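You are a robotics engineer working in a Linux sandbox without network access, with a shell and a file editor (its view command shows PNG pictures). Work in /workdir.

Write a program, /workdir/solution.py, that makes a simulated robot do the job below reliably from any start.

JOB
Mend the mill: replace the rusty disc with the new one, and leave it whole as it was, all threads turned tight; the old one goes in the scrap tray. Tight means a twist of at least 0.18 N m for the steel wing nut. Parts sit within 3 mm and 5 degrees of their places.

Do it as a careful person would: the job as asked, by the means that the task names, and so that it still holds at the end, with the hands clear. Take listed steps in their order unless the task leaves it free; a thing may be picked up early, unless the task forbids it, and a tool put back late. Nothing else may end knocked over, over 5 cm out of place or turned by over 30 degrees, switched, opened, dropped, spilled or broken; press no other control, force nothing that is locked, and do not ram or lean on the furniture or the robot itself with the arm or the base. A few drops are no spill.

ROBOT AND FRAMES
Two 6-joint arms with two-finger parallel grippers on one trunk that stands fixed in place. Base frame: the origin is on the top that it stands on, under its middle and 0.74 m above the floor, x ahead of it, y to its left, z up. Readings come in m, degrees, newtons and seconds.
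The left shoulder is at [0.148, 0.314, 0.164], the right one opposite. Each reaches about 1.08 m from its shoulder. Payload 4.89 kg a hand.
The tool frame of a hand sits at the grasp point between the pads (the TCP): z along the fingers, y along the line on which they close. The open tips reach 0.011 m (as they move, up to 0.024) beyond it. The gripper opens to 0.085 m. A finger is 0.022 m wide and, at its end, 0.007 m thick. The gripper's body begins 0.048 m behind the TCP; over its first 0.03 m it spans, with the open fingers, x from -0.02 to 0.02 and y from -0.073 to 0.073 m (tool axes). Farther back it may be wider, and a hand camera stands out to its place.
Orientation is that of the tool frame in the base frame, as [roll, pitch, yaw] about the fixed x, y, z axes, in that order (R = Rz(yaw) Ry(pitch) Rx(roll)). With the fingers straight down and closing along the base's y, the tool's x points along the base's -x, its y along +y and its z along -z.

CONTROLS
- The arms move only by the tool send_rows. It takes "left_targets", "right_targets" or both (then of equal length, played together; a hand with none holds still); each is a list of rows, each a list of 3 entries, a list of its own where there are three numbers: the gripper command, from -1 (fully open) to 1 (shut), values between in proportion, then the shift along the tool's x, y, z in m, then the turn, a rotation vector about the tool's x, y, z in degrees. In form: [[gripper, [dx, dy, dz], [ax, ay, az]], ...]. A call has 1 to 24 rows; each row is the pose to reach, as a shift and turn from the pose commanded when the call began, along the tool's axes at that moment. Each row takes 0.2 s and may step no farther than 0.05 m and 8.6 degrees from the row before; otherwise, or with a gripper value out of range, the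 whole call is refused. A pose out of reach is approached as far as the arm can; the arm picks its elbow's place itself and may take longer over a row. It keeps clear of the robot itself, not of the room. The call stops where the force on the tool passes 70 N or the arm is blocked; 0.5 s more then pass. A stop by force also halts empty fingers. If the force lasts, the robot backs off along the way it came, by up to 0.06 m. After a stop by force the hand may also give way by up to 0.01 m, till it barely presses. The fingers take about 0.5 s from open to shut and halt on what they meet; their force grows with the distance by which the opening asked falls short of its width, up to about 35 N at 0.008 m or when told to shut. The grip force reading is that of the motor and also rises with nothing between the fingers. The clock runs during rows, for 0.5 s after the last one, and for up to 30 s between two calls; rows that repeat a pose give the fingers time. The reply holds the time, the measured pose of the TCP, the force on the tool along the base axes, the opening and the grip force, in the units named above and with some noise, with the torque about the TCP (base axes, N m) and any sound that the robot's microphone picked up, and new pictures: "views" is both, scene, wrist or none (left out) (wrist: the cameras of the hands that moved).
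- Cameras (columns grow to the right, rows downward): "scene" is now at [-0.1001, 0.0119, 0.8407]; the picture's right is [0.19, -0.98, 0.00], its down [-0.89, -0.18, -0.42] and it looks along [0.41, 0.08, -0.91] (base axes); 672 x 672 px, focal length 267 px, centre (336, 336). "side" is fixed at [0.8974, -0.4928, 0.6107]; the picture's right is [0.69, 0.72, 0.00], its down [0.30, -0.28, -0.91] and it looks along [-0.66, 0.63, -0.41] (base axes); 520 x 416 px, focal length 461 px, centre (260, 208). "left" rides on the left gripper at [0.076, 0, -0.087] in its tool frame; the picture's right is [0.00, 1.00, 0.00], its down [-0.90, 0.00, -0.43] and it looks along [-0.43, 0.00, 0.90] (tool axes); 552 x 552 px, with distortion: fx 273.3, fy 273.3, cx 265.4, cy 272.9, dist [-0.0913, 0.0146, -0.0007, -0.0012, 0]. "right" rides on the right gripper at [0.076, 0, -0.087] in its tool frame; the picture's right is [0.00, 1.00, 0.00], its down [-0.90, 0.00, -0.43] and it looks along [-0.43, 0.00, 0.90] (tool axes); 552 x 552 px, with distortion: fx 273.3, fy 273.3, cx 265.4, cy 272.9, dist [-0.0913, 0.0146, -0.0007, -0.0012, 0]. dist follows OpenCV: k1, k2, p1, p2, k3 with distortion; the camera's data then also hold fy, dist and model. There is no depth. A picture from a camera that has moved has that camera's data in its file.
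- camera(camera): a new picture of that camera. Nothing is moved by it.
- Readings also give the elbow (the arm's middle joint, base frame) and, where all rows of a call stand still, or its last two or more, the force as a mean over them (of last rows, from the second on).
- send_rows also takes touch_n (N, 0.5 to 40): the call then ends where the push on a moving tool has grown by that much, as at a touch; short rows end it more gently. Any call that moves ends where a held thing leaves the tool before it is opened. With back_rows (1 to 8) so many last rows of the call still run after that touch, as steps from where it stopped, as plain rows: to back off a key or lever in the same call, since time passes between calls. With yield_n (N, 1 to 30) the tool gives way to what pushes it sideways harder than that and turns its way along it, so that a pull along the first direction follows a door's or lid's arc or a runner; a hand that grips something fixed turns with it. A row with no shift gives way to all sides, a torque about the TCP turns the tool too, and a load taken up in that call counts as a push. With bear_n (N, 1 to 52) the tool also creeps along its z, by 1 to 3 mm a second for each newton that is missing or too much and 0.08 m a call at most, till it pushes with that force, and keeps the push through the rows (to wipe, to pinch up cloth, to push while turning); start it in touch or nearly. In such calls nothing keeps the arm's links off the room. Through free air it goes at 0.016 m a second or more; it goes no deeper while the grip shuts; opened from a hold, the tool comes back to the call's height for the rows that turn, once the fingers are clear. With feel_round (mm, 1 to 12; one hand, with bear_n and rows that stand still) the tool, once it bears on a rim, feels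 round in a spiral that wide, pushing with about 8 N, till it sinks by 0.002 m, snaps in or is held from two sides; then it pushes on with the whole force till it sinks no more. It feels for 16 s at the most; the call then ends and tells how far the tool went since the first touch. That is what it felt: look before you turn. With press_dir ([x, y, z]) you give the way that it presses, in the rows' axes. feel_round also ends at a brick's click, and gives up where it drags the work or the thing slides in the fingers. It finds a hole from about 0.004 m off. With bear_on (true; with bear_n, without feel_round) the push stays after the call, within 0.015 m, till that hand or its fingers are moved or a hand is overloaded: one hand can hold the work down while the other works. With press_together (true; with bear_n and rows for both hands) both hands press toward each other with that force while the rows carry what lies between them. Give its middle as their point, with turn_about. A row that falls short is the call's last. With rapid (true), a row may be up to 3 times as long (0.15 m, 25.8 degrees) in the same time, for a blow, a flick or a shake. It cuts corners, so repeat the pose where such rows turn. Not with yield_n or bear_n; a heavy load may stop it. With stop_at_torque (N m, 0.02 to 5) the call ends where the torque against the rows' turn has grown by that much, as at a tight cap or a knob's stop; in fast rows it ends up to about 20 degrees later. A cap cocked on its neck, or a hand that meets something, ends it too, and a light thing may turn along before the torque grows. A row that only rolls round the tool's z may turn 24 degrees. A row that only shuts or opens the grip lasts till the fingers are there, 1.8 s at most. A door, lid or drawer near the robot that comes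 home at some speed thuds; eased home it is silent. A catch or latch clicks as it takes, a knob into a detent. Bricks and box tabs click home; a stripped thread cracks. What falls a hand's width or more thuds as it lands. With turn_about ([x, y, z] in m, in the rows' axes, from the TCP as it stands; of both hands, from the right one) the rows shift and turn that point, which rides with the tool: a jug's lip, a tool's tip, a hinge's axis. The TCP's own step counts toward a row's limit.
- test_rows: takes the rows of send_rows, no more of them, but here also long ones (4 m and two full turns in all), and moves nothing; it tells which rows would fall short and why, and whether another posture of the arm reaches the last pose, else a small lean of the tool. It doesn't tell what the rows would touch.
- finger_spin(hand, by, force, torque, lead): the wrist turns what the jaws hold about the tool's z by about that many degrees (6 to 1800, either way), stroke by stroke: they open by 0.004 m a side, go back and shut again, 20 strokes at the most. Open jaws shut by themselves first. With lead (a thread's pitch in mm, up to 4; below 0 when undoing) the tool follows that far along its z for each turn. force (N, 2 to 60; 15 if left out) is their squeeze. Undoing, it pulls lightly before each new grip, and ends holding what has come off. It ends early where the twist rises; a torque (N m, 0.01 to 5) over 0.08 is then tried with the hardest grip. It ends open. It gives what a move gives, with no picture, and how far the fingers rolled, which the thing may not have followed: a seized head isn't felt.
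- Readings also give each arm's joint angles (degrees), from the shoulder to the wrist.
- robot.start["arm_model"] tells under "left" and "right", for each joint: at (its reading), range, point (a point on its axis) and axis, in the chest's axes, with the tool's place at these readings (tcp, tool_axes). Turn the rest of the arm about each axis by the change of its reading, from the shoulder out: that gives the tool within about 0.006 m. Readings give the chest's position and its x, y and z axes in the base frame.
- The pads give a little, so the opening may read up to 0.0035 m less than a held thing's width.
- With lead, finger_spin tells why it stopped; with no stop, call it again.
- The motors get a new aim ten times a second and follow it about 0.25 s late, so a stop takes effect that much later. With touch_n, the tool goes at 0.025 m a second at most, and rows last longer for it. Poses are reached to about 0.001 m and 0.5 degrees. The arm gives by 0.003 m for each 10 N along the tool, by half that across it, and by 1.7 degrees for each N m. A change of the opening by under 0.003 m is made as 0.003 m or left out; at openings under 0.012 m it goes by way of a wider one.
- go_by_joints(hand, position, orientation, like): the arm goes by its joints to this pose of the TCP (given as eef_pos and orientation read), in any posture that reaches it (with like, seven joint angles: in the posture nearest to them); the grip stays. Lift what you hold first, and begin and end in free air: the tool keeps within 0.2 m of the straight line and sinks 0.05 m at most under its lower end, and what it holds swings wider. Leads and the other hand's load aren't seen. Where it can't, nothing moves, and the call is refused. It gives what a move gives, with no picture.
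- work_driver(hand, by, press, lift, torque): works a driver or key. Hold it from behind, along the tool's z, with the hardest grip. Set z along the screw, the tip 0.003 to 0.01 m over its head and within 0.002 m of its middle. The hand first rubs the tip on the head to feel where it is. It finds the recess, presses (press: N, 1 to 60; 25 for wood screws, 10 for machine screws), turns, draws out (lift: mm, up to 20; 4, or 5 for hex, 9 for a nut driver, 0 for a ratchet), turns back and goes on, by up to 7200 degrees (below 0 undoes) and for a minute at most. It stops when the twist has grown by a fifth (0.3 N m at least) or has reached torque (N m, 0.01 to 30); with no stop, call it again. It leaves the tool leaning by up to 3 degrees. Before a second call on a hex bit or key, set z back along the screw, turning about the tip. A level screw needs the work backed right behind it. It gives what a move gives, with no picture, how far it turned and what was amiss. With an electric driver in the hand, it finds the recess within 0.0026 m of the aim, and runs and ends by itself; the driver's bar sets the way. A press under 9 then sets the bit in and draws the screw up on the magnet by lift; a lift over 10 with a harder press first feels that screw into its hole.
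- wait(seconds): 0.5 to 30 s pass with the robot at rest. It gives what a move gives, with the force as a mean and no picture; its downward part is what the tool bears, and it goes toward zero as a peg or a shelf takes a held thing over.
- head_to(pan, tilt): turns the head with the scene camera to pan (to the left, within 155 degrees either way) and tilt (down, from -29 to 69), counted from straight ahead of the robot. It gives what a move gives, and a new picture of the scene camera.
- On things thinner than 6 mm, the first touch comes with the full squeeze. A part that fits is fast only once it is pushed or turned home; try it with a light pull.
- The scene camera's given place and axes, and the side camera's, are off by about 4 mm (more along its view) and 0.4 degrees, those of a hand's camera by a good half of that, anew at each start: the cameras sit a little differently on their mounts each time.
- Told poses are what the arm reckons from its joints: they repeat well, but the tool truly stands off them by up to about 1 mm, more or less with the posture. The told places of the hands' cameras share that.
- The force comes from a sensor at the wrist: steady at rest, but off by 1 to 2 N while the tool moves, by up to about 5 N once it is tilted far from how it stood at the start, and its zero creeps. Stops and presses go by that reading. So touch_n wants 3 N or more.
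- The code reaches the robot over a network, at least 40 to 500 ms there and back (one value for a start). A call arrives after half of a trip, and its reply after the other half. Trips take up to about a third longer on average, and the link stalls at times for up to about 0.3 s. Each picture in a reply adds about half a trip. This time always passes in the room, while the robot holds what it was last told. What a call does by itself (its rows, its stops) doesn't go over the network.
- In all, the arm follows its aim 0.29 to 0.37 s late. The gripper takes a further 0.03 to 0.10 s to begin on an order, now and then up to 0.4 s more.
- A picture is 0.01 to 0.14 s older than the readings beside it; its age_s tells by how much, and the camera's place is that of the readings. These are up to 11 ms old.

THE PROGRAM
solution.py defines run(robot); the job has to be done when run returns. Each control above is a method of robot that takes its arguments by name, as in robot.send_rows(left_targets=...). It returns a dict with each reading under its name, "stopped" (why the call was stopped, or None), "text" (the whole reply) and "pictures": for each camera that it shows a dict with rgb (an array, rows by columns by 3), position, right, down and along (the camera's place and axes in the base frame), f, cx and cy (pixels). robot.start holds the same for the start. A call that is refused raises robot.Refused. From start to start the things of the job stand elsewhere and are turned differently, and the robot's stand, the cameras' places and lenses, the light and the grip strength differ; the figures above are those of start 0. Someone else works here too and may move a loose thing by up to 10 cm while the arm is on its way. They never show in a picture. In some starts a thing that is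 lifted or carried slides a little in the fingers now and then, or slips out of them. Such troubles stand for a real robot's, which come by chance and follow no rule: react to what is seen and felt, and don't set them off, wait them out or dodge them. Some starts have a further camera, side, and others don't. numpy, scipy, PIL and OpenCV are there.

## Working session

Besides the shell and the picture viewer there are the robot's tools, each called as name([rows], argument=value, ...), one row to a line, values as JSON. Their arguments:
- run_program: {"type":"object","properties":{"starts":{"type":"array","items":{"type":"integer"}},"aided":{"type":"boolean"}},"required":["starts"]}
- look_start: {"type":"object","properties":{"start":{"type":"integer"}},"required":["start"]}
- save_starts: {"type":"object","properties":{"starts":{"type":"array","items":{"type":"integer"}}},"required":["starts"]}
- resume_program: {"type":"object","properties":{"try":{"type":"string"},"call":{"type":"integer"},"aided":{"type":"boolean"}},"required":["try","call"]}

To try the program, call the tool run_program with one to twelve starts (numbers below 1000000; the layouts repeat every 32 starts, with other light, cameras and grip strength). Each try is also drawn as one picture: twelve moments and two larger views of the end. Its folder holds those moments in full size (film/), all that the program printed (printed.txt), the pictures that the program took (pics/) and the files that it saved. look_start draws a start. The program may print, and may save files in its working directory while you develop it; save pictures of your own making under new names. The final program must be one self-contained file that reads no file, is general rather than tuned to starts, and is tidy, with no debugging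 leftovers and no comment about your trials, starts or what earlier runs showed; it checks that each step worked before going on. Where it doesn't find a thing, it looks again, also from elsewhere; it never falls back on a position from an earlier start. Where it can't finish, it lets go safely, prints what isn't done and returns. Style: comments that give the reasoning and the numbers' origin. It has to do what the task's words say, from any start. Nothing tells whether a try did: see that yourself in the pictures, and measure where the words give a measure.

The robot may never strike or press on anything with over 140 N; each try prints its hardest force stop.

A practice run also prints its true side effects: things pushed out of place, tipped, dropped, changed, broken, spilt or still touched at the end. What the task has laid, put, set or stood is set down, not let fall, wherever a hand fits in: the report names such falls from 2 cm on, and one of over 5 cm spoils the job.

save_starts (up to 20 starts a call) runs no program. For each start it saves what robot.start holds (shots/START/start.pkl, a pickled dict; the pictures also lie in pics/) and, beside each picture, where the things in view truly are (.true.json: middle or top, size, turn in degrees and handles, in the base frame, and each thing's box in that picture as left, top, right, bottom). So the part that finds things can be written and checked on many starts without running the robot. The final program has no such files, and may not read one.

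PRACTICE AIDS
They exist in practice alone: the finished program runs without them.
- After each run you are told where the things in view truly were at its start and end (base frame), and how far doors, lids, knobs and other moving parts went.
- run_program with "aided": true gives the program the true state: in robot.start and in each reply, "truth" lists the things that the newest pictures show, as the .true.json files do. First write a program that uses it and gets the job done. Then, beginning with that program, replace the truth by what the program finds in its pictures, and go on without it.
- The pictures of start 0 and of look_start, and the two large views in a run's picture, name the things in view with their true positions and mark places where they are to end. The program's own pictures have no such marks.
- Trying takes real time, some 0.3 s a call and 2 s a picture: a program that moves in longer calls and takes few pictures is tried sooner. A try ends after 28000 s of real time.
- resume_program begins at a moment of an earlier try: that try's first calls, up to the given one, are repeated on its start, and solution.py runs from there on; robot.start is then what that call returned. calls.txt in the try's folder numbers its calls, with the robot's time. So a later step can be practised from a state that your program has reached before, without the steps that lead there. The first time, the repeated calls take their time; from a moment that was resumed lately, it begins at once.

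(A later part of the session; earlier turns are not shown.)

```bash
cd /workdir && wc -l src/*.py && cat src/2_arm.py
```

```text
   131 src/1_base.py
   303 src/2_arm.py
   232 src/3_hand.py
   244 src/4_see.py
   226 src/5_world.py
   310 src/6_eyes.py
   641 src/7_job.py
  2087 total
# ---------------------------------------------------------------- the robot's shape

FULL_WIDTH = 0.085
# The hand camera in the tool frame (data sheet): x is the picture's right, z the view.
CAMERA = aimed((0.076, 0, -0.087), (-0.43, 0, 0.903), Y)
# The controller refuses poses that bring the arm near the rest of the robot or near its own
# limbs; by the post it treats the gripper like a rod 0.1 m thick (all probed with test_rows).
BODY_GAP, OWN_GAP = 0.005, 0.025
GUARD = np.array([(0, 0, z, 0.049) for z in (-0.06, -0.085, -0.11)])


def tip_reach(width):
    """How far the finger tips stand beyond the TCP: they swing on a parallelogram."""
    return np.interp(width, (0, 0.026, 0.043, 0.064, 0.085), (0.0242, 0.0242, 0.0223, 0.0181, 0.0111))


def gripper_balls(width):
    """Balls (x, y, z, radius in the tool frame) that fill the fingers, links, palm, plug and camera.

    The outline is that of the data sheet, refined with side views of one hand from the other.
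    """
    half, tip = width / 2 / MM, tip_reach(width) / MM
    joint, knee = np.array([half + 19, tip - 52]), np.array([53 + half * 0.24, -62 - half * 0.4])
    balls = [(0, 0, -68, 20), (0, 0, -95, 24), (0, 0, -122, 38), (0, 0, -145, 38), (58, 0, -113, 14), (-36, 0, -99, 16)]
    for side in (-1, 1):
        balls += [(83, side * 6, -101, 19), (0, side * 26, -80, 20), *((-46, side * 8, z, 10) for z in (-93, -112))]
        for x in (-1, 1):
            balls += [(x * 7, side * (half + 3.5), tip - 4, 4.5)]
            balls += [(x * 4.5, side * (half + 6.5), tip - back, 7) for back in (13, 24, 35)]
            balls += [(x * 8, side * y, z, 12) for y, z in (joint, (joint + knee) / 2, knee, (50, -88))]
    return np.array(balls) * MM


def post_solids():
    """The camera post, which is part of the robot: foot, plate, leaning pole and head."""
    return [cylinder((0, 0, 0), (0, 0, 0.08), 0.05),
            box(pose(), (-0.115, -0.026, 0.08), (0.075, 0.026, 0.10)),
            capsule((0, 0, 0.10), (-0.16, 0, 0.772), 0.015),
            capsule((-0.15, 0, 0.84), (-0.12, 0, 0.84), 0.12)]


def beads(a, b, radius):
    """A row of balls that stands in for a capsule."""
    return np.linspace([*a, radius], [*b, radius], int(2 + 2 * norm(np.subtract(b, a)) / radius))


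def post_balls():
    """The post as it hides things from a camera."""
    return np.vstack([beads((0, 0, 0.01), (0, 0, 0.05), 0.055), beads((0, 0, 0.10), (-0.16, 0, 0.772), 0.021),
                      *(beads((-0.11, y, 0.09), (0.064, y, 0.09), 0.016) for y in (-0.015, 0.015))])


class Arm:
    """Kinematics of one arm, for many postures at once.

    Both are the same six-joint arm with three parallel axes, the left one mirrored. Only
    the posture of the start is used (arm ahead, elbow up, wrist not flipped), so that every
    way can be sent as plain rows.
    """

    def __init__(self, start, name):
        model = start["arm_model"][name]
        real = [0, 1, 3, 4, 5, 6]                      # the third entry is no joint
        at = np.array(model["point"])[real] + start["chest position"]
        across = np.array(model["axis"][1])
        self.mirror = np.array([1.0, -np.sign(at[0, 1]), 1.0])
        self.shoulder = at[0]
        self.upper, self.fore = (norm(v - across * (v @ across)) for v in (at[2] - at[1], at[3] - at[2]))
        self.aside = abs((at[4] - at[0]) @ across)
        self.wrist = norm(at[5] - at[4]) / np.sqrt(2)  # the last point lies as far along the tool
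        self.tool = norm(np.add(model["tcp"], start["chest position"]) - at[5]) + self.wrist
        self.limits = np.array(model["range"])[real] + [2, -2]
        self.limits[4] = 14, 166                       # away from the wrist's dead points
        self.limits[2] = 15, 157.5                     # the elbow neither stretched nor folded shut

    def chain(self, joints):
        """Elbow, the three wrist points, the parallel axes' direction and the tool's pose."""
        q = np.radians(np.atleast_2d(joints)).T[..., None]
        ahead, across = np.cos(q[0]) * X + np.sin(q[0]) * Y, np.cos(q[0]) * Y - np.sin(q[0]) * X

        def leaning(angle):
            return np.sin(angle) * ahead + np.cos(angle) * Z
        link = leaning(q[1] + q[2] - q[3] + np.pi / 2)
        z = np.cos(q[4]) * across + np.sin(q[4]) * leaning(q[1] + q[2] - q[3] + np.pi)
        x = -np.cos(q[5]) * link - np.sin(q[5]) * np.cross(z, link)
        elbow = self.upper * leaning(q[1])
        first = elbow + self.fore * leaning(q[1] + q[2])
        second = first + self.aside * across
        third = second + self.wrist * link
        points = [self.shoulder + p * self.mirror for p in (elbow, first, second, third, third + self.tool * z)]
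        x, z = x * self.mirror, z * self.mirror
        tool = np.tile(np.eye(4), (len(x), 1, 1))
        tool[:, :3] = np.stack([x, np.cross(z, x), z, points[4]], -1)
        return points[:4], across * self.mirror, tool

    def tools(self, joints):
        return self.chain(joints)[2]

    def solve(self, poses):
        """Joint angles for tool poses; NaN where there are none within the limits."""
        poses = np.asarray(poses).reshape(-1, 4, 4)
        x, z = poses[:, :3, 0] * self.mirror, poses[:, :3, 2] * self.mirror
        third = (poses[:, :3, 3] - self.shoulder) * self.mirror - self.tool * z
        with np.errstate(invalid="ignore", divide="ignore"):
            q0 = np.arctan2(third[:, 1], third[:, 0]) - np.arcsin(self.aside / norm(third[:, :2]))
            ahead = np.column_stack([np.cos(q0), np.sin(q0), 0 * q0])
            across = np.cross(Z, ahead)
            link = unit(np.cross(z, across))
            second = third - self.wrist * link
            out, up = (second * ahead).sum(1), second[:, 2]
            q2 = np.arccos((out ** 2 + up ** 2 - self.upper ** 2 - self.fore ** 2) / (2 * self.upper * self.fore))
            q1 = np.arctan2(out, up) - np.arctan2(self.fore * np.sin(q2), self.upper + self.fore * np.cos(q2))
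            q3 = q1 + q2 + np.pi / 2 - np.arctan2((link * ahead).sum(1), link[:, 2])
            q4 = np.arccos((z * across).sum(1))
            q5 = np.arctan2(-(x * np.cross(z, link)).sum(1), -(x * link).sum(1))
            middle = self.limits.mean(1)
            joints = (np.degrees(np.column_stack([q0, q1, q2, q3, q4, q5])) - middle + 180) % 360 - 180 + middle
            joints[~((joints >= self.limits[:, 0]) & (joints <= self.limits[:, 1])).all(1)] = np.nan
        return joints

    def limbs(self, joints):
        """Capsules (end, end, radius) round the arm's housings and tubes, shoulder first."""
        (elbow, first, second, third), across, tool = self.chain(joints)
        link, z = unit(third - second), tool[:, :3, 2]
        return [(self.shoulder + 0.04 * across, self.shoulder + 0.155 * across, 0.063),
                (self.shoulder + 0.138 * across, elbow + 0.138 * across, 0.052),
                (elbow + 0.01 * across, elbow + 0.155 * across, 0.063),
                (elbow + 0.007 * across, first + 0.007 * across, 0.042),
                (first - 0.015 * across, second, 0.042),
                (second - 0.02 * link, third, 0.042),
                (third - 0.02 * z, third + 0.085 * z, 0.041)], tool

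    def foot(self):
        return capsule(self.shoulder * (1, 1, 0), self.shoulder + 0.01 * Z, 0.07)

    def solids(self, joints, width):
        """The whole arm as an obstacle for the other one."""
        limbs, tool = self.limbs(joints)
        hand = [(carry(tool[0], (0, -0.045, -0.07)), carry(tool[0], (0, 0.045, -0.07)), 0.04),
                (carry(tool[0], (0, 0, -0.13)), carry(tool[0], (0.083, 0, -0.101)), 0.035),
                (carry(tool[0], (0, -width / 2, 0)), carry(tool[0], (0, width / 2, 0)), 0.03)]
        return [self.foot()] + [capsule(a[0], b[0], r) for a, b, r in limbs] + [capsule(*c) for c in hand]

    def balls(self, joints, width):
        """The whole arm as it hides things from a camera; that camera's own case is left out."""
        limbs, tool = self.limbs(joints)
        hand = gripper_balls(width)
        hand = hand[hand[:, 0] < 0.05]
        return np.vstack([beads(self.shoulder * (1, 1, 0), self.shoulder + 0.04 * Z, 0.08),
                          *(beads(a[0], b[0], radius + 0.006) for a, b, radius in limbs),
                          np.column_stack([carry(tool[0], hand[:, :3]), hand[:, 3] + 0.002])])

    def room(self, joints, balls, body, things):
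        """The least gap round the arm in each posture; -1 for postures that don't exist.

        balls ride on the tool, body holds the solids of the rest of the robot and things
        those of the room.
        """
        joints = np.atleast_2d(joints)
        gap, real = np.full(len(joints), -1.0), ~np.isnan(joints[:, 0])
        if not real.any():
            return gap
        limbs, tool = self.limbs(joints[real])
        points, radii = [], []
        for (a, b, radius), count in zip(limbs, (3, 11, 4, 11, 5, 5, 5)):
            points.append(a[:, None] + (b - a)[:, None] * np.linspace(0, 1, count)[:, None])
            radii += [radius] * count
        balls = np.vstack([GUARD, balls])
        points.append(np.einsum("nij,kj->nki", tool[:, :3, :3], balls[:, :3]) + tool[:, None, :3, 3])
        hand = len(radii)
        wrist, guard = hand - 15, slice(hand, hand + len(GUARD))
        points, radii = np.concatenate(points, 1), np.r_[radii, balls[:, 3]]
        to_body, to_things = radii.copy(), radii.copy()
        to_body[:guard.stop] += BODY_GAP
        to_things[guard] = 0
        to_things[wrist - 11:wrist] += 0.02            # the forearm's housings bulge beyond its tube
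        gaps = [(solid(points) - to_body).min(1) for solid in body]
        gaps += [(solid(points) - to_things).min(1) for solid in things]
        # Against its own limbs: wrist and hand can meet foot and upper arm, the hand the forearm too.
        own = [(self.foot()(points[:, wrist:]) - to_things[wrist:]).min(1)]
        for (a, b, radius), begin in zip(limbs, (wrist, wrist, hand, hand)):
            off, way = points[:, begin:] - a[:, None], (b - a)[:, None]
            part = np.clip((off * way).sum(2) / (way * way).sum(2), 0, 1)
            own.append((norm(off - part[..., None] * way) - to_things[begin:]).min(1) - radius)
        gaps.append(3 * (np.min(own, 0) - OWN_GAP))    # OWN_GAP is a berth already: little more is wanted
        gap[real] = np.min(gaps, 0)
        return gap


# How far (m) the hand can move for a degree of each joint, roughly: for spacing the checks.
SWEEP = np.radians([0.6, 0.7, 0.55, 0.3, 0.26, 0.1])


def between(a, b, step=0.012):
    """Postures from a (left out) to b."""
    count = int(max(1, np.ceil(norm((b - a) * SWEEP) / step)))
    return a + (b - a) * (np.arange(1, count + 1) / count)[:, None]


def through(corners):
    return np.vstack([corners[:1]] + [between(a, b) for a, b in zip(corners, corners[1:])])


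def grow_trees(start, goal, blocked, limits, random):
    """Some free way: two trees of straight joint moves are grown towards each other."""
    def grow(tree, towards):
        index = int(np.argmin(norm((np.array([joints for joints, _ in tree]) - towards) * SWEEP)))
        way = between(tree[index][0], towards)
        bad = blocked(way)
        reach = int(np.argmax(bad)) - 2 if bad.any() else len(way)
        if reach > 0:
            tree.append((way[reach - 1], index))
        return reach > 0, not bad.any()

    def branch(tree):
        way, index = [], len(tree) - 1
        while index is not None:
            joints, index = tree[index]
            way.append(joints)
        return way

    trees = [(start, None)], [(goal, None)]
    for count in range(300):
        one, other = trees[count % 2], trees[1 - count % 2]
        sample = start + (goal - start) * random.random() + random.normal(size=6) * (10 + count / 6)
        if grow(one, np.clip(sample, *limits.T))[0] and grow(other, one[-1][0])[1]:
            return through(branch(trees[0])[::-1] + branch(trees[1])[1:])
    return None


def plan(arm, start, goal, room, seed=0, toll=None):
    """A list of postures from start to goal that keeps clear, or None.

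    First tried are ways that rise at both ends and pass the pole on the arm's own side, then a
    search; at last the corners are cut. With a toll (a weight for each place of the TCP) the way
    is also bent towards where that is low. A wide berth is preferred, but near the ends no more
    is asked than the ends themselves have.
    """
    ends = np.array([start, goal])
    at_ends, random = room(ends) - 0.002, np.random.default_rng(seed)

    def blocked(way):
        near = at_ends + 0.15 * np.maximum(norm((way[:, None] - ends) * SWEEP) - 0.04, 0)
        return room(way) < np.minimum(berth, near.min(1))

    def length(way, weighted=bool(toll)):
        steps = norm(np.diff(way, axis=0) * SWEEP)
        if weighted:
            places = arm.tools(way)[:, :3, 3]
            steps = (steps / 2 + norm(np.diff(places, axis=0))) * toll((places[1:] + places[:-1]) / 2)
        return steps.sum()

    def leave(tool, height, aside, level):
        """Postures that take the tool up, round the front of the pole to the arm's side, and down to a level."""
        side, poses = np.sign(arm.shoulder[1]), [shift(z=max(height - tool[2, 3], 0.01)) @ tool]
        if aside and side * tool[1, 3] < 0.05:
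            poses.append(shift(x=max(0.1 - tool[0, 3], 0)) @ poses[-1])
            poses.append(shift(y=side * 0.08 - tool[1, 3]) @ poses[-1])
        if aside and side * tool[1, 3] < aside:
            poses.append(shift(y=side * aside - poses[-1][1, 3]) @ poses[-1])
        if level:
            poses.append(shift(z=level - poses[-1][2, 3]) @ poses[-1])
        return [joints for joints in arm.solve(poses) if not np.isnan(joints[0])]

    def improved(way, rounds, bend):
        for _ in range(rounds):
            i, j = np.sort(random.choice(len(way), 2, replace=False))
            corners = way[[i, j]]
            if bend and random.random() < 0.8:
                middle, size = arm.tools((way[(i + j) // 2] + corners.mean(0)) / 2)[0], length(corners, False)
                push, spin = random.normal(size=(2, 3))
                middle = arm.solve(pose((push - Z) * 0.12 * size) @ middle @ turn(spin, 30 * size))[0]
                corners = corners if np.isnan(middle[0]) else np.insert(corners, 1, middle, 0)
            cut = through(corners)
            if length(cut) < 0.98 * length(way[i:j + 1]) and not blocked(cut).any():
                way = np.vstack([way[:i], cut, way[j + 1:]])
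        return way

    hows = list(product((0.12, 0.2, 0.28, 0.36, 0.45), (0, 0.14, 0.24), (0, 0.06, 0.09) if toll else [0]))
    ups, downs = ([leave(tool, *how) for how in hows] for tool in arm.tools(ends))
    pairs = list(zip(ups, downs))
    if toll:
        pairs += [*product(ups, [downs[0], []]), *product([ups[0], []], downs)]
    plain = [through(ends)] + [through([start, *up, *down[::-1], goal]) for up, down in pairs]
    if toll:
        plain.sort(key=lambda way: length(way[::4]))
    # Berths to try, each by a plain way or by search; a seed other than 0 asks for a new way, so for search.
    found, berths = [], (0.018, 0.011) if toll else (0.03, 0.018)
    for count, (berth, search) in enumerate([*product(berths, [seed]), (0.018, True), (0.008, seed), (0.008, True)]):
        if count > bool(toll) and any(length(way, False) < 1.6 * length(ends, False) + 0.6 for way, _ in found):
            break
        if search:
            way = grow_trees(start, goal, blocked, arm.limits, random)
        else:
            way = next((way for way in plain if not any(blocked(way[::step]).any() for step in (6, 1))), None)
        if way is not None:
            found.append((improved(way, 60 * (length(way, False) > 1.01 * length(ends, False)), False), berth))
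    if not found:
        return None
    way, berth = min(found, key=lambda entry: length(entry[0]) * (1 - 10 * entry[1]))
    return improved(way, 400, True) if toll else way
```

```bash
cd /workdir && cat src/1_base.py && cat x_test.py && cat build.sh
```

```text
"""Mend a hand mill: swap its rusty grinding disc for the new one.

Two wing nuts clamp a yoke over the disc. One arm does the work while the other stands aside:

1. It finds the mill, the new disc and the scrap tray with its hand camera.
2. It winds both nuts off and stands them by the bench's edge.
3. It draws the yoke back on its studs, lifts the rusty disc out and lays it in the tray.
4. It pushes the new disc onto the shaft and the yoke home.
5. It winds both nuts on again and tightens them, measuring the twist with the wrist's force sensor.

The robot's camera post and the arm's own foot leave little room, and the controller doesn't know
the room, so the program has its own model of both and plans every way. Each step checks its result;
after a slip or a miss it looks where things are now and begins again.
"""

from collections import namedtuple
from contextlib import suppress
from functools import partial, reduce
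from itertools import chain, product

import cv2
import numpy as np
from scipy import ndimage
from scipy.spatial import ConvexHull
from scipy.spatial.transform import Rotation

# Lengths are in metres and angles in degrees; a pose is a 4 x 4 matrix.
MM = 0.001
X, Y, Z = np.eye(3)


class Trouble(Exception):
    """A step went wrong; the text says how. A new look and a new try may mend it."""


class NoRoom(Trouble):
    """No pose or way keeps clear of everything. Nothing has moved."""


class Slip(Trouble):
    """What was held has left the fingers, or its place between them."""


# ---------------------------------------------------------------- geometry

def norm(v):
    return np.sqrt(np.einsum("...i,...i->...", v, v))


def unit(v):
    v = np.asarray(v, float)
    return v / np.maximum(norm(v), 1e-12)[..., None]


def pose(place=(0, 0, 0), axes=np.eye(3)):
    result = np.eye(4)
    result[:3, :3], result[:3, 3] = axes, place
    return result


def shift(x=0.0, y=0.0, z=0.0):
    return pose((x, y, z))


def turn(axis, angle):
    return pose(axes=Rotation.from_rotvec(unit(axis) * np.radians(angle)).as_matrix())


def aimed(place, z, x):
    """The pose whose z is given and whose x is as near as can be to the one given."""
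    z = unit(z)
    x = unit(x - z * np.dot(x, z))
    return pose(place, np.column_stack([x, np.cross(z, x), z]))


def inverse(a):
    return np.linalg.inv(a)


def carry(a, points):
    """Points given in the frame of pose a, in the frame that a is given in."""
    return np.asarray(points, float) @ a[:3, :3].T + a[:3, 3]


def twist(a):
    """The rotation vector of a pose, or of each of many."""
    return np.degrees(Rotation.from_matrix(a[..., :3, :3]).as_rotvec())


def straight(a, b, step, angle=8.0):
    """Evenly spaced poses on the straight way from a (left out) to b."""
    move, spin = b[:3, 3] - a[:3, 3], twist(inverse(a) @ b)
    count = int(max(1, np.ceil(norm(move) / step), np.ceil(norm(spin) / angle)))
    return [pose(move * t) @ a @ turn(spin, norm(spin) * t) for t in np.arange(1, count + 1) / count]


# A solid is a function that gives the signed distance of points from it.

def capsule(a, b, radius):
    a, way = np.asarray(a, float), np.subtract(b, a)

    def distance(points):
        off = points - a
        part = np.clip(off @ way / max(way @ way, 1e-12), 0, 1)
        return norm(off - part[..., None] * way) - radius
    return distance


def outside(*beyond):
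    """Distance from a body, given how far points lie beyond each of its square-set faces."""
    return np.sqrt(sum(np.maximum(b, 0) ** 2 for b in beyond)) + np.minimum(reduce(np.maximum, beyond), 0)


def cylinder(a, b, radius):
    middle, axis, half = np.add(a, b) / 2, unit(np.subtract(b, a)), norm(np.subtract(b, a)) / 2

    def distance(points):
        off = points - middle
        along = off @ axis
        return outside(np.abs(along) - half, norm(off - along[..., None] * axis) - radius)
    return distance


def box(frame, low, high):
    back, middle, half = inverse(frame), np.add(low, high) / 2, np.subtract(high, low) / 2

    def distance(points):
        return outside(*np.moveaxis(np.abs(carry(back, points) - middle) - half, -1, 0))
    return distance




# development only: drops parts near tight places and gets them back
_shove=Handler.shove
def shove(s,name,kind):
    f=s.link.frame(name);r=_shove(s,name,kind)
    log('   SHOVE',s.hand.name,r,name,short(kind.ground(f)),'up %.2f'%f[2,2],*(('->',short(kind.ground(s.link.frame(name))),'tilt %.0f'%np.degrees(np.arccos(-s.hand.aim[2,2]))) if r else ()),'#%d'%NCALL[0],s.link.latest['time_s']);return r
Handler.shove=shove
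_co=Handler.carry_off
def carry_off(s,name,kind,goals):
    t=time.process_time();r=_co(s,name,kind,goals);log('   CARRY',s.hand.name,r,'cpu %.0f'%(time.process_time()-t),s.link.latest['time_s']);return r
Handler.carry_off=carry_off
def run(robot):
    job=Job(robot);link=job.link;rng=np.random.default_rng(int(abs(robot.start['right_eef_pos'][0]*1e4+robot.start['left_eef_pos'][1]*1e5)))
    for step in (job.eyes.survey,job.prepare,lambda:job.ready('new disc',DISC),partial(job.undo_nut,'first nut')):
        if not job.persist(step): return
    hand=job.hand;foot=hand.arm.shoulder*(1,1,0);sg=np.sign(foot[1]);res=[];first=rng.integers(3)
    for i in range(8):
        name,kind=('first nut',NUT) if i!=3 else ('new disc',DISC)
        if link.latest['time_s']>1000: break
        def drop():
            job.pick_up(name,kind,job.ready(name,kind),job.holds[name],kind.opening,kind.gauge);hand.move(.02*Z)
            P=[];extra=kind.radius-.018
            while len(P)<14:
                if (i+first)%3:
                    a=np.radians(rng.uniform(-55,55));p=foot+(rng.uniform(.09,.105)+extra+.0015*len(P))*np.array([np.sin(a),-sg*np.cos(a),0])
                else:
                    p=carry(job.eyes.mill,(-.125,rng.uniform(-.11,.11),rng.uniform(-.2,.04)))
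                    if not .018+extra<link.elbow_room(p,[name],[.007])<.04+extra or link.elbow_room(p,[name],[.11])<0: continue
                P.append(p+Z*rng.uniform(.035+extra,.06+extra))
            T=[(pose(p)@turn(Z,a)@side_hold(t,0,.024)@turn(Z,f),k*.01+1e-5*t+.002*rng.random()) for k,p in enumerate(P) for a in range(0,360,30) for t in (0,25,45,65) for f in(0,180)]
            tool,_=hand.best(T,lambda t,c:[t,backed(t)],lambda t,c:c,'look',width=hand.width+.025,least=.005)
            L=hand.load;hand.load=None if kind is NUT else L;hand.travel(backed(tool));hand.line(tool,touch_n=8);hand.load=None;hand.grip(hand.width+.02);log('    DROPPED at',tool[:3,3]*1e3);job.free_hand();hand.line(backed(hand.aim))
        try: job.free_hand();drop()
        except Trouble as e: log('TEST',repr(e),'#%d'%NCALL[0],tshow(link.latest));res.append('T')
        ok=False
        for k in range(3):
            link.doubt=.003*k
            try: job.free_hand();job.ready(name,kind);ok=True;break
            except Trouble as e:
                log('FAIL',repr(e),'#%d'%NCALL[0],tshow(link.latest));res.append('f')
                if link.latest['time_s']>1250: break
        res.append('ok' if ok else 'LOST');log('CYCLE',i,ok,link.latest['time_s'])
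        if not ok: break
    print(res)
#!/bin/bash
# build.sh [extra files]: concatenates the modules into solution.py
cd /workdir; cat "$@" > solution.py; python3 -m py_compile solution.py && wc -l solution.py
```

```bash
cd /workdir && cat src/3_hand.py src/5_world.py
```

```text
# ---------------------------------------------------------------- moving a hand

def thinned(poses, count):
    """At most so many of the poses, the last one among them."""
    return [poses[index] for index in np.unique(np.linspace(len(poses) - 1, 0, count).round().astype(int))]


class Link:
    """The robot, with its newest readings and the solids that stand round it."""

    def __init__(self, robot):
        self.robot, self.latest = robot, robot.start
        self.things = {}                               # name -> solids, to keep clear of
        self.shapes = {}                               # name -> shape and frame, for what pictures show
        self.over_bench = None                         # the space above the bench, as a solid
        self.random = np.random.default_rng(0)
        self.doubt = 0.0                               # how much chance enters into choices, so that a new try differs
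        self.hands = {name: Hand(self, name) for name in ("left", "right")}

    def call(self, control, **arguments):
        try:
            reply = getattr(self.robot, control)(**arguments)
        except self.robot.Refused as refusal:
            raise Trouble(f"the robot refused a move ({refusal})") from None
        self.latest = {**self.latest, **reply}         # a picture comes without readings
        return reply

    def record(self, name, shape, frame, solids):
        self.things[name], self.shapes[name] = solids, (shape, frame)

    def forget(self, name):
        self.things.pop(name, None)
        self.shapes.pop(name, None)

    def frame(self, name):
        return self.shapes[name][1]

    def solids(self, without=()):
        return [solid for name, solids in self.things.items() if name not in without for solid in solids]

    def elbow_room(self, points, without=(), heights=(0.02,)):
        """How far it is to all that stands on the bench, from some points taken at those heights."""
        solids = self.solids(("room", *without)) + post_solids() + [hand.arm.foot() for hand in self.hands.values()]
        return np.min([solid(points * (1, 1, 0) + height * Z) for solid in solids for height in heights], 0)

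    def peril(self, points):
        """How bad it is to carry a part at some points: if it slips, it skips by a third of its fall."""
        height = np.maximum(points[:, 2], 0.02)
        free = np.minimum(self.elbow_room(points) - 0.04, -self.over_bench(points) - 0.01)
        return 1 + 25 * height + 5 * np.exp(-np.maximum(free, 0) / (0.3 * height))


class Hand:
    """One arm with its gripper and camera."""

    def __init__(self, link, name):
        self.link, self.name, self.arm = link, name, Arm(link.latest, name)
        self.aim = self.pose                           # the pose commanded last; rows count from it
        self.opening = FULL_WIDTH                      # the width commanded last
        self.load = None                               # balls round what it holds, in the tool frame
        self.mount_error = np.eye(4)                   # how the camera sits off its told place

    def reading(self, name):
        return np.array(self.link.latest[f"{self.name}_{name}"], float)

    @property
    def pose(self):
        return pose(self.reading("eef_pos"),
                    Rotation.from_euler("xyz", self.reading("orientation"), degrees=True).as_matrix())

    @property
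    def joints(self):
        return np.delete(self.reading("joint angles"), 2)

    @property
    def width(self):
        return float(self.reading("width"))

    @property
    def other(self):
        return next(hand for hand in self.link.hands.values() if hand is not self)

    @property
    def solids(self):
        return self.arm.solids(self.joints, self.width)

    def room(self, width=None, load=None, without=()):
        """A function that gives the gap round this arm for postures, as things stand now."""
        balls = gripper_balls(self.width if width is None else width)
        body, things = post_solids() + self.other.solids, self.link.solids(without)
        if load is None:
            return lambda joints: self.arm.room(joints, balls, body, things)
        # A load is kept over the bench, where it can be found again if it slips.
        return lambda joints: np.fmin(self.arm.room(joints, np.vstack([balls, load]), body, things),
                                      -self.link.over_bench(self.arm.tools(joints)[:, :3, 3]) - 0.02)

    def gaps(self, ways, width, without=()):
        """The least gap round the arm along each of some ways (equally long lists of poses).

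        width is the fingers' opening: one for all poses of a way, or one for each.
        """
        if not len(ways):
            return np.zeros(0)
        joints = self.arm.solve(ways).reshape(len(ways), -1, 6)
        # A joint that would have to unwind by a full turn on the way rules that way out.
        gaps = np.where((np.abs(np.diff(joints, axis=1)) > 90).any((1, 2)), -1.0, 1.0)
        for step, opening in enumerate(np.broadcast_to(width, joints.shape[1])):
            left = gaps > 0
            gaps[left] = np.minimum(gaps[left], self.room(opening, without=without)(joints[left, step]))
        return gaps

    def choices(self, options, way, cost, width, without=(), enough=0.012, least=0, low=False):
        """The options whose ways are clear, by most room (up to enough) less their cost (in m).

        On a low way the bench is always near the finger tips, so there it counts for less.
        """
        ways = np.array([way(*option) for option in options])
        gaps = self.gaps(ways, width, without)
        clear = np.flatnonzero(gaps > least)
        if low:
            gaps[clear] = np.minimum(4 * gaps[clear], self.gaps(ways[clear], width, ("room", *without)))
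        merit = np.minimum(gaps, enough) + self.link.doubt * self.link.random.random(len(gaps))
        for index in sorted(clear, key=lambda index: cost(*options[index]) - merit[index])[:25]:
            poses = ways[index]
            # Ask the controller too, for a way 2 mm nearer to the pole than is planned.
            nearer = [pose(2 * MM * unit(((-0.04, 0, 0) - carry(p, -0.09 * Z)) * (1, 1, 0))) @ p for p in poses]
            lead = self.route(nearer[0], self.room(without=self.link.things))
            if lead is not None and self.allows(thinned(lead, 12) + thinned(nearer, 12)):
                yield options[index]

    def best(self, options, way, cost, purpose, **what):
        for option in self.choices(options, way, cost, **what):
            return option
        raise NoRoom(f"there is no room to {purpose}")

    def rows(self, poses):
        rows, grip, last = [], 1 - 2 * self.opening / FULL_WIDTH, np.zeros(3)
        for step in inverse(self.aim) @ np.array(poses):
            spin = twist(step)                         # past half a turn it has to go on, not flip over
            last = min((spin + whole * unit(spin) for whole in (0, -360, 360)), key=lambda v: norm(v - last))
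            rows.append([grip, step[:3, 3].tolist(), last.tolist()])
        return {f"{self.name}_targets": rows}

    def allows(self, poses):
        """Whether the controller, which has a check of its own, would play these poses."""
        try:
            return "fall short" not in self.link.robot.test_rows(**self.rows(thinned(poses, 24)))["text"]
        except self.link.robot.Refused:
            return False

    def send(self, poses, **options):
        """Play the poses as rows. Tells whether a stop that was asked for ended them early."""
        for first in range(0, len(poses), 24):
            part = poses[first:first + 24]
            reply = self.link.call("send_rows", **self.rows(part), **options)
            why = reply["stopped"] or ("a pose was out of reach" if "out of reach" in reply["text"] else "")
            if "row's line" in why:                    # a touch leaves the aim on the way
                way = [p for a, b in zip([self.aim] + part, part) for p in straight(a, b, 0.2 * MM)]
                self.aim = min(way, key=lambda p, at=self.pose: norm(p[:3, 3] - at[:3, 3]))
            else:
                self.aim = self.pose if why or "bear_n" in options else part[-1]
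            if self.load is not None and ("left the tool" in why or self.width < 2 * MM):
                self.check_load()
            if any(word in why for word in ("its limit", "blocked", "out of reach")):
                raise Trouble(why)
            if why:
                return True
        return False

    def check_load(self):
        """The load has moved in the fingers: shut them to feel whether it is gone."""
        load, self.load = self.load, None
        self.grip(0)
        if self.width < 2 * MM:
            raise Slip("a part slipped out of the fingers")
        self.load = load
        raise Slip("a part shifted in the fingers")

    def line(self, goal, step=0.015, **options):
        return self.send(straight(self.aim, goal, step), **options)

    def move(self, by, step=0.015, **options):
        return self.line(pose(by) @ self.aim, step, **options)

    def grip(self, width):
        self.opening = width
        self.send([self.aim])

    def route(self, goal, room, *how):
        """Rows along a planned way to a pose, or None."""
        start, end = self.arm.solve([self.aim, goal])
        start = self.joints if np.isnan(start[0]) else start
        way = plan(self.arm, start, end, room, *how) if room(end)[0] > 0 else None
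        if way is None:
            return None
        # The arm lags and so cuts corners: rows are no longer than the gap round it allows.
        way = np.vstack([between(a, b, 2 * MM) for a, b in zip(way, way[1:])])
        tools, stride = self.arm.tools(way), np.clip(room(way), 0.015, 0.042)
        poses, last = [self.aim], way[0]
        for joints, tool, most in zip(way, tools, stride):
            step = inverse(poses[-1]) @ tool
            if (norm(step[:3, 3]) > most or norm(twist(step)) > 7.0
                    or norm((joints - last) * SWEEP) > 1.5 * most):
                poses.append(tool)
                last = joints
        return poses[1:] + straight(poses[-1], goal, 0.045, 8.4)

    def travel(self, goal, opening=None):
        """Go to a pose through free air; the fingers may change meanwhile."""
        if opening is not None:
            self.opening = opening
        room = self.room(max(self.width, self.opening), self.load)
        for seed in range(4):
            poses = self.route(goal, room, seed, None if self.load is None else self.link.peril)
            if poses is not None and self.allows(poses):
                self.send(poses)
                return self.settle()
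        raise NoRoom(f"no free way was found for the {self.name} arm")

    def settle(self):
        """In free air, take out what the tool is off its aim, so that errors don't add up."""
        goal, off = self.aim, inverse(self.aim) @ self.pose
        if norm(off[:3, 3]) > 0.8 * MM or norm(twist(off)) > 0.5:
            self.aim = self.pose
            self.line(goal)

    def force(self, goal):
        """Go to a pose close by and give the force on the tool there, as a mean over 0.6 s."""
        self.send([goal] * 4)
        return self.reading("wrist_force")


# ---------------------------------------------------------------- the mill and its parts
# Sizes were measured in close pictures; shapes and rods are given in mm. The mill's frame lies on
# the shaft, in the plane where the nuts seat: x up, z out of the mill. A part's frame lies in its
# flat face, z along its bore; a nut's wings spread along x.

SHAFT_HEIGHT = 0.125
STUD = 0.060                  # the two studs lie this far to either side of the shaft
THREAD = 0.006                # a nut is free after six turns of 1 mm
NUT_OFF = 0.016               # and 3 mm clear of its stud's tip when it is this far out
DISC_HOME = -0.053            # where the disc's face lies when it is home
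# The disc leaves the shaft after 31 mm. With the yoke 37 mm back it can be lifted out between
# the sleeves with 3 mm to spare on both sides, and the yoke still hangs on the studs.
DISC_OUT, YOKE_OUT = 0.034, 0.037
DISC_THICK = 0.0085           # of its plate
HOPPER_BACK, HOPPER_TOP = 144.5, 116.5
TRAY_SIZE, TRAY_FLOOR, TRAY_WALL = np.array([0.144, 0.124]), 0.004, 0.030
# The mill is bolted halfway along its bench and faces the front edge, which is about this far off.
BENCH_DEPTH, BENCH_HALF, MILL_INSET = 0.7, 0.6, 0.17


def disc_pieces(z=0):
    at = shift(z=z)
    return lathe((0, 30), (0.7, 42), (4.5, 42), (8.5, 38), at=at), lathe((8.5, 13.2), (42, 13.2), at=at)


def wing(side):
    edge = [(6.5, 1.5), (10.5, 2), (15.5, 7), (17.8, 12), (17.8, 17), (14.3, 20), (11, 19.5), (8.2, 15), (5.5, 9)]
    return [(side * x, y, z) for x, z in edge for y in (-1.9, 1.9)]


BODY_PIECES = [lathe((-89, 31), (-69, 42), (-54, 42)), lathe((-180, 30), (-89, 30)),
               lathe((40, 23), (80, 50), (HOPPER_TOP, 54), at=shift(z=-HOPPER_BACK) @ turn(Y, 90)),
               block((-6.5, 6.5), (-60, 60), (-70.5, -61)),
               *(lathe((-74, 10.2), (-59.5, 10.2), at=shift(y=y)) for y in (-60, 60))]
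YOKE_PIECES = [block((-7, 7), (-60, 60), (-8, -0.5)), lathe((-9, 12), (4.7, 12)), lathe((4.7, 2.7), (16.2, 2.7)),
               lathe((16.2, 12), (25.5, 12)), *(lathe((-59.5, 8.3), (0.2, 8.3), at=shift(y=y)) for y in (-60, 60))]
STAND_PIECES = [block((-125, -115), (-45, 45), (-176, -70)), block((-125, 0), (-24, 24), (-146, -96)),
                block((-110, 15), (-12, 12), (-214, -180)), lathe((-304, 16), (-204, 16), at=shift(x=-95))]
WHOLE_MILL = Shape(*BODY_PIECES, *YOKE_PIECES, *disc_pieces(DISC_HOME / MM))
BARE_MILL, YOKE = Shape(*BODY_PIECES, *STAND_PIECES), Shape(*YOKE_PIECES)
HOPPER_RIM = Shape(lathe((-0.5, 53), (0, 53)))
BENCH = Shape(block((-BENCH_DEPTH / MM, 0), (-BENCH_HALF / MM, BENCH_HALF / MM), (-0.5, 0)))


def mill_pose(x, y, heading):
    return aimed((x, y, SHAFT_HEIGHT), turn(Z, heading)[:3, 0], Z)


def rods(frame, *rows):
    """Cylinders from rows of (end, end, radius)."""
    return [cylinder(*carry(frame, np.array([a, b]) * MM), radius * MM) for a, b, radius in rows]


def mill_solids(mill):
    plate = box(mill, np.array([-125, -46, -177]) * MM, np.array([-111, 46, -69]) * MM)
    return rods(mill,
                ((80, 0, -144), (117, 0, -144), 55), ((55, 0, -144), (80, 0, -144), 50),    # hopper
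                ((30, 0, -144), (55, 0, -144), 36),
                ((0, 0, -210), (0, 0, -79), 32), ((0, 0, -84), (0, 0, -53), 45),            # body, bell
                ((0, -62, -66), (0, 62, -66), 12),                                          # lugs
                ((-125, 0, -121), (0, 0, -121), 26), ((-125, 0, -121), (-103, 0, -121), 36),  # stand
                ((-105, 0, -204), (0, 0, -204), 14), ((-95, 0, -302), (-95, 0, -204), 17)   # crank
                ) + [plate]


def yoke_solids(mill, slide):
    yoke = mill @ shift(z=slide)
    sleeves = [((0, v, -59), (0, v, 0), 8) for v in (-60, 60)]
    bar = box(yoke, np.array([-7, -60, -8]) * MM, np.array([7, 60, 0]) * MM)
    return rods(yoke, *sleeves, ((0, 0, -11), (0, 0, 26), 12)) + [bar]


def stud_solids(mill):
    return rods(mill, *(((0, v, -59), (0, v, 13), 2.5) for v in (-60, 60)))


def tray_solids(tray):
    """Its four walls, thickened by what its place may be off."""
    walls = []
    for axis, side in product((0, 1), (-1, 1)):
        low, high = np.r_[-TRAY_SIZE / 2 - 0.006, 0], np.r_[TRAY_SIZE / 2 + 0.006, TRAY_WALL + 0.002]
        low[axis], high[axis] = np.sort(side * (TRAY_SIZE[axis] / 2 + np.array([-0.003, 0.006])))
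        walls.append(box(tray, low, high))
    return walls


def bench_solids(bench, side):
    """The bench (its frame: on the front edge, x outward) and the room round it.

    Walls are assumed right behind it and beside the end where the idle arm stands. On the
    working arm's side (the sign of y) the shoulder overhangs the end, so only low things can be there.
    """
    def beyond(xs, near, top):
        ys = np.sort([side * near, side * 2 * np.sign(near)])
        return box(bench, (xs[0], ys[0], -1), (xs[1], ys[1], top))
    return [box(bench, (-BENCH_DEPTH, -BENCH_HALF, -0.12), (0, BENCH_HALF, 0)),
            box(bench, (-1, -2, -1), (-BENCH_DEPTH - 0.01, 2, 2)), beyond((-1, 2), -BENCH_HALF - 0.035, 2),
            beyond((-1, 0), BENCH_HALF, 0.06), beyond((-1, 0), BENCH_HALF + 0.2, 0.3),
            beyond((-1, -0.35), BENCH_HALF, 0.3)]


def ring(radius, height, size, count):
    angles = np.arange(count) * 2 * np.pi / count
    return [(radius * np.cos(a), radius * np.sin(a), height, size) for a in angles]


def side_hold(tilt, height, depth):
    """The tool in a part's frame: coming from +x, tilted from the bore's axis by so much, with
    the camera towards the part's face and the finger tips reaching past the axis by depth."""
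    lean = turn(Y, tilt)[:3, :3]
    along = -lean[:, 2]
    return aimed(Z * height + along * (depth - tip_reach(0)), along, lean[:, 0])


class Kind:
    """A kind of loose thing: its shape, and the ways it can rest with its middle over the origin.

    It looks the same after turning by its period; proven is a credit (see there) that look-alikes don't reach.
    """

    def __init__(self, shape, radius, solids, period, proven, tumbles=()):
        self.shape, self.radius, self.solids, self.period, self.proven = shape, radius * MM, solids, period, proven
        step = min(15, 360 // radius)                  # degrees; its rim moves by 6 mm for each
        frames = [turn(Z, yaw) for yaw in range(0, period, step)]
        frames += [turn(Z, yaw) @ tumble for tumble in tumbles for yaw in range(0, 360, step)]
        self.rests = [inverse(self.ground(frame)) @ frame for frame in frames]

    def ground(self, frame):
        """The place that it rests on, under its middle."""
        return pose((*carry(frame, self.shape.middle)[:2], carry(frame, self.shape.ends)[..., 2].min()))

    def record(self, link, name, frame):
        link.record(name, self.shape, frame, self.solids(frame))


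class Part(Kind):
    """A kind of thing that the fingers take.

    steps (from, to, radius) and balls stand in for it at rest and in the hand. For the side hold,
    the pads' middle is pad_height over its face, they open so wide and shut on about the gauge.
    """

    def __init__(self, shape, steps, period, proven, tumbles, balls, gauge, pad_height, opening):
        rows = [((0, 0, a), (0, 0, b), radius) for a, b, radius in steps]
        super().__init__(shape, steps[0][2], lambda frame: rods(frame, *rows), period, proven, tumbles)
        self.balls, self.turns = np.array(balls) * MM, [turn(Z, yaw) for yaw in range(0, 360, max(period, 15))]
        self.gauge, self.pad_height, self.opening = gauge * MM, pad_height * MM, opening * MM

    def load(self, hold):
        """Its balls in the frame of a tool that holds it so."""
        return np.column_stack([carry(inverse(hold), self.balls[:, :3]), self.balls[:, 3]])

    def tipped(self, hold, angle):
        """Its frame when it is tipped on its edge so that the tool stands steeper by an angle."""
        frame = turn(np.cross(Z, hold[:3, 2]), angle)
        return shift(z=-self.ground(frame)[2, 3]) @ frame


TRAY = Kind(Shape(*(block(*sides, (0, 30)) for s in (-1, 1)
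                    for sides in (((s * 72, s * 75), (-59, 59)), ((-69, 69), (s * 62, s * 65))))),
            radius=90, solids=tray_solids, period=180, proven=0.2)
# A nut is pinched flat by both wings, above its hub. Fallen over, it rests on its hub's rim and
# both wings, or on its hub's side and one wing; rarely it stays upside down or on a wing's end.
# The two thin pieces draw the ends of its bore.
NUT = Part(Shape(lathe((0, 7.3), (9.5, 6.7)), wing(-1), wing(1),
                 *(lathe((z - 0.3, 3.2), (z + 0.3, 3.2)) for z in (0, 9.5))),
           steps=[(0, 20, 18)], period=180, proven=0.15,
           tumbles=[turn(X, 117), *(turn(X, 90) @ turn(Z, roll) for roll in (-17, 17)), turn(X, 180), turn(Y, 121)],
           balls=[(0, 0, 7, 7), (10, 0, 13, 7), (-10, 0, 13, 7)], gauge=4.5, pad_height=24, opening=32)
# A disc is pinched by its hub; fallen over, it rests on its rim and the hub's end.
DISC = Part(Shape(*disc_pieces(), lathe((41.5, 6.3), (42.3, 6.3))),
            steps=[(0, 10, 42), (10, 42, 14)], period=1, proven=0.3, tumbles=[turn(Y, 129), turn(Y, 180)],
            balls=ring(37, 5, 5.5, 20) + ring(22, 6, 6, 8) + [(0, 0, 29, 14)], gauge=27.5, pad_height=26.5, opening=40)


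def low_hold(tilt):
    """The tool tilted so much, with the pads' lowest corner 2.5 mm over the ground."""
    return side_hold(tilt, 0.0025 + 0.011 * np.sin(np.radians(tilt)), 0)


def upright(frame):
    return frame[2, 2] > 0.99


def on_edge(frame):
    """Whether a nut stands on its wings' edges."""
    return abs(frame[2, 1]) < 0.5 and not upright(frame)


# Holds with their costs; the fingers' opening, what they then shut on, and how far they sink first.
Pinches = namedtuple("Pinches", "holds opening gauge sink")


def pinches(kind, frame):
    """Ways to pick up a part that rests on the bench: those that hold it in a known attitude,
    so that it can be stood anywhere, and rough ones that only serve to shift it."""
    def both_ways(holds):
        """With the camera on either side. The steeper the tool stands, the better."""
        return [(hold @ turn(Z, flip), cost + 0.012 * (1 + (frame @ hold)[2, 2]))
                for hold, cost in holds if (frame @ hold)[2, 2] < -0.25 for flip in (0, 180)]

    def low(point, heading, tilt):
        """A low hold with the pads' lowest corner by a point of the part."""
        ground = pose((*carry(frame, point)[:2], kind.ground(frame)[2, 3]))
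        return inverse(frame) @ ground @ turn(Z, heading) @ shift(x=-0.007 * (tilt > 0)) @ low_hold(tilt)

    if kind is DISC:
        by_hub = both_ways((spin @ side_hold(tilt, 0.03, depth), -0.3 * depth) for spin in kind.turns
                           for tilt in (0, 15, 30, 45, 60, 72) for depth in (0.014, 0.008))
        by_rim = both_ways((spin @ aimed((0.03 + tip_reach(0), 0, 0.0045), -X, Y), 0) for spin in kind.turns)
        exact = Pinches(by_hub, 0.05, kind.gauge, 0)
        return exact, exact if upright(frame) else Pinches(by_rim, 0.03, None, 0)
    # A lying nut is taken from wing tip to wing tip only: jaws that shut along its bore lever it
    # against the bench. A standing one may also be taken askew, as it then turns flat between them.
    across = np.degrees(np.arctan2(*(frame[1::-1, 1] if upright(frame) else frame[1::-1, 2])))
    offs, gauge = ((0, -15, 15, -50, 50, -70, 70), None) if upright(frame) else ((0, -15, 15), 0.0345)
    rough = Pinches(both_ways((low(0.013 * Z, across + side + off, tilt), 2e-4 * abs(off)) for side in (0, 180)
                              for off in offs for tilt in (0, 15, 30, 45, 60, 70)), 0.05, gauge, 0.004)
    if upright(frame):                                 # flat by the wings, the tips just clear of the hub
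        return Pinches(both_ways((spin @ shift(x=0.0065) @ side_hold(tilt, 0.0115, 0) @ shift(x=-0.003), 0)
                                 for spin in kind.turns for tilt in range(0, 46, 15)), 0.03, None, 0), rough
    # The more the tool leans away from a lying nut's face, the steeper it stands when the nut is stood up.
    leaning = both_ways((low(0.0145 * Z, across, tilt), -2.5e-4 * tilt) for tilt in range(15, 66, 10))
    return rough._replace(holds=leaning), rough
```

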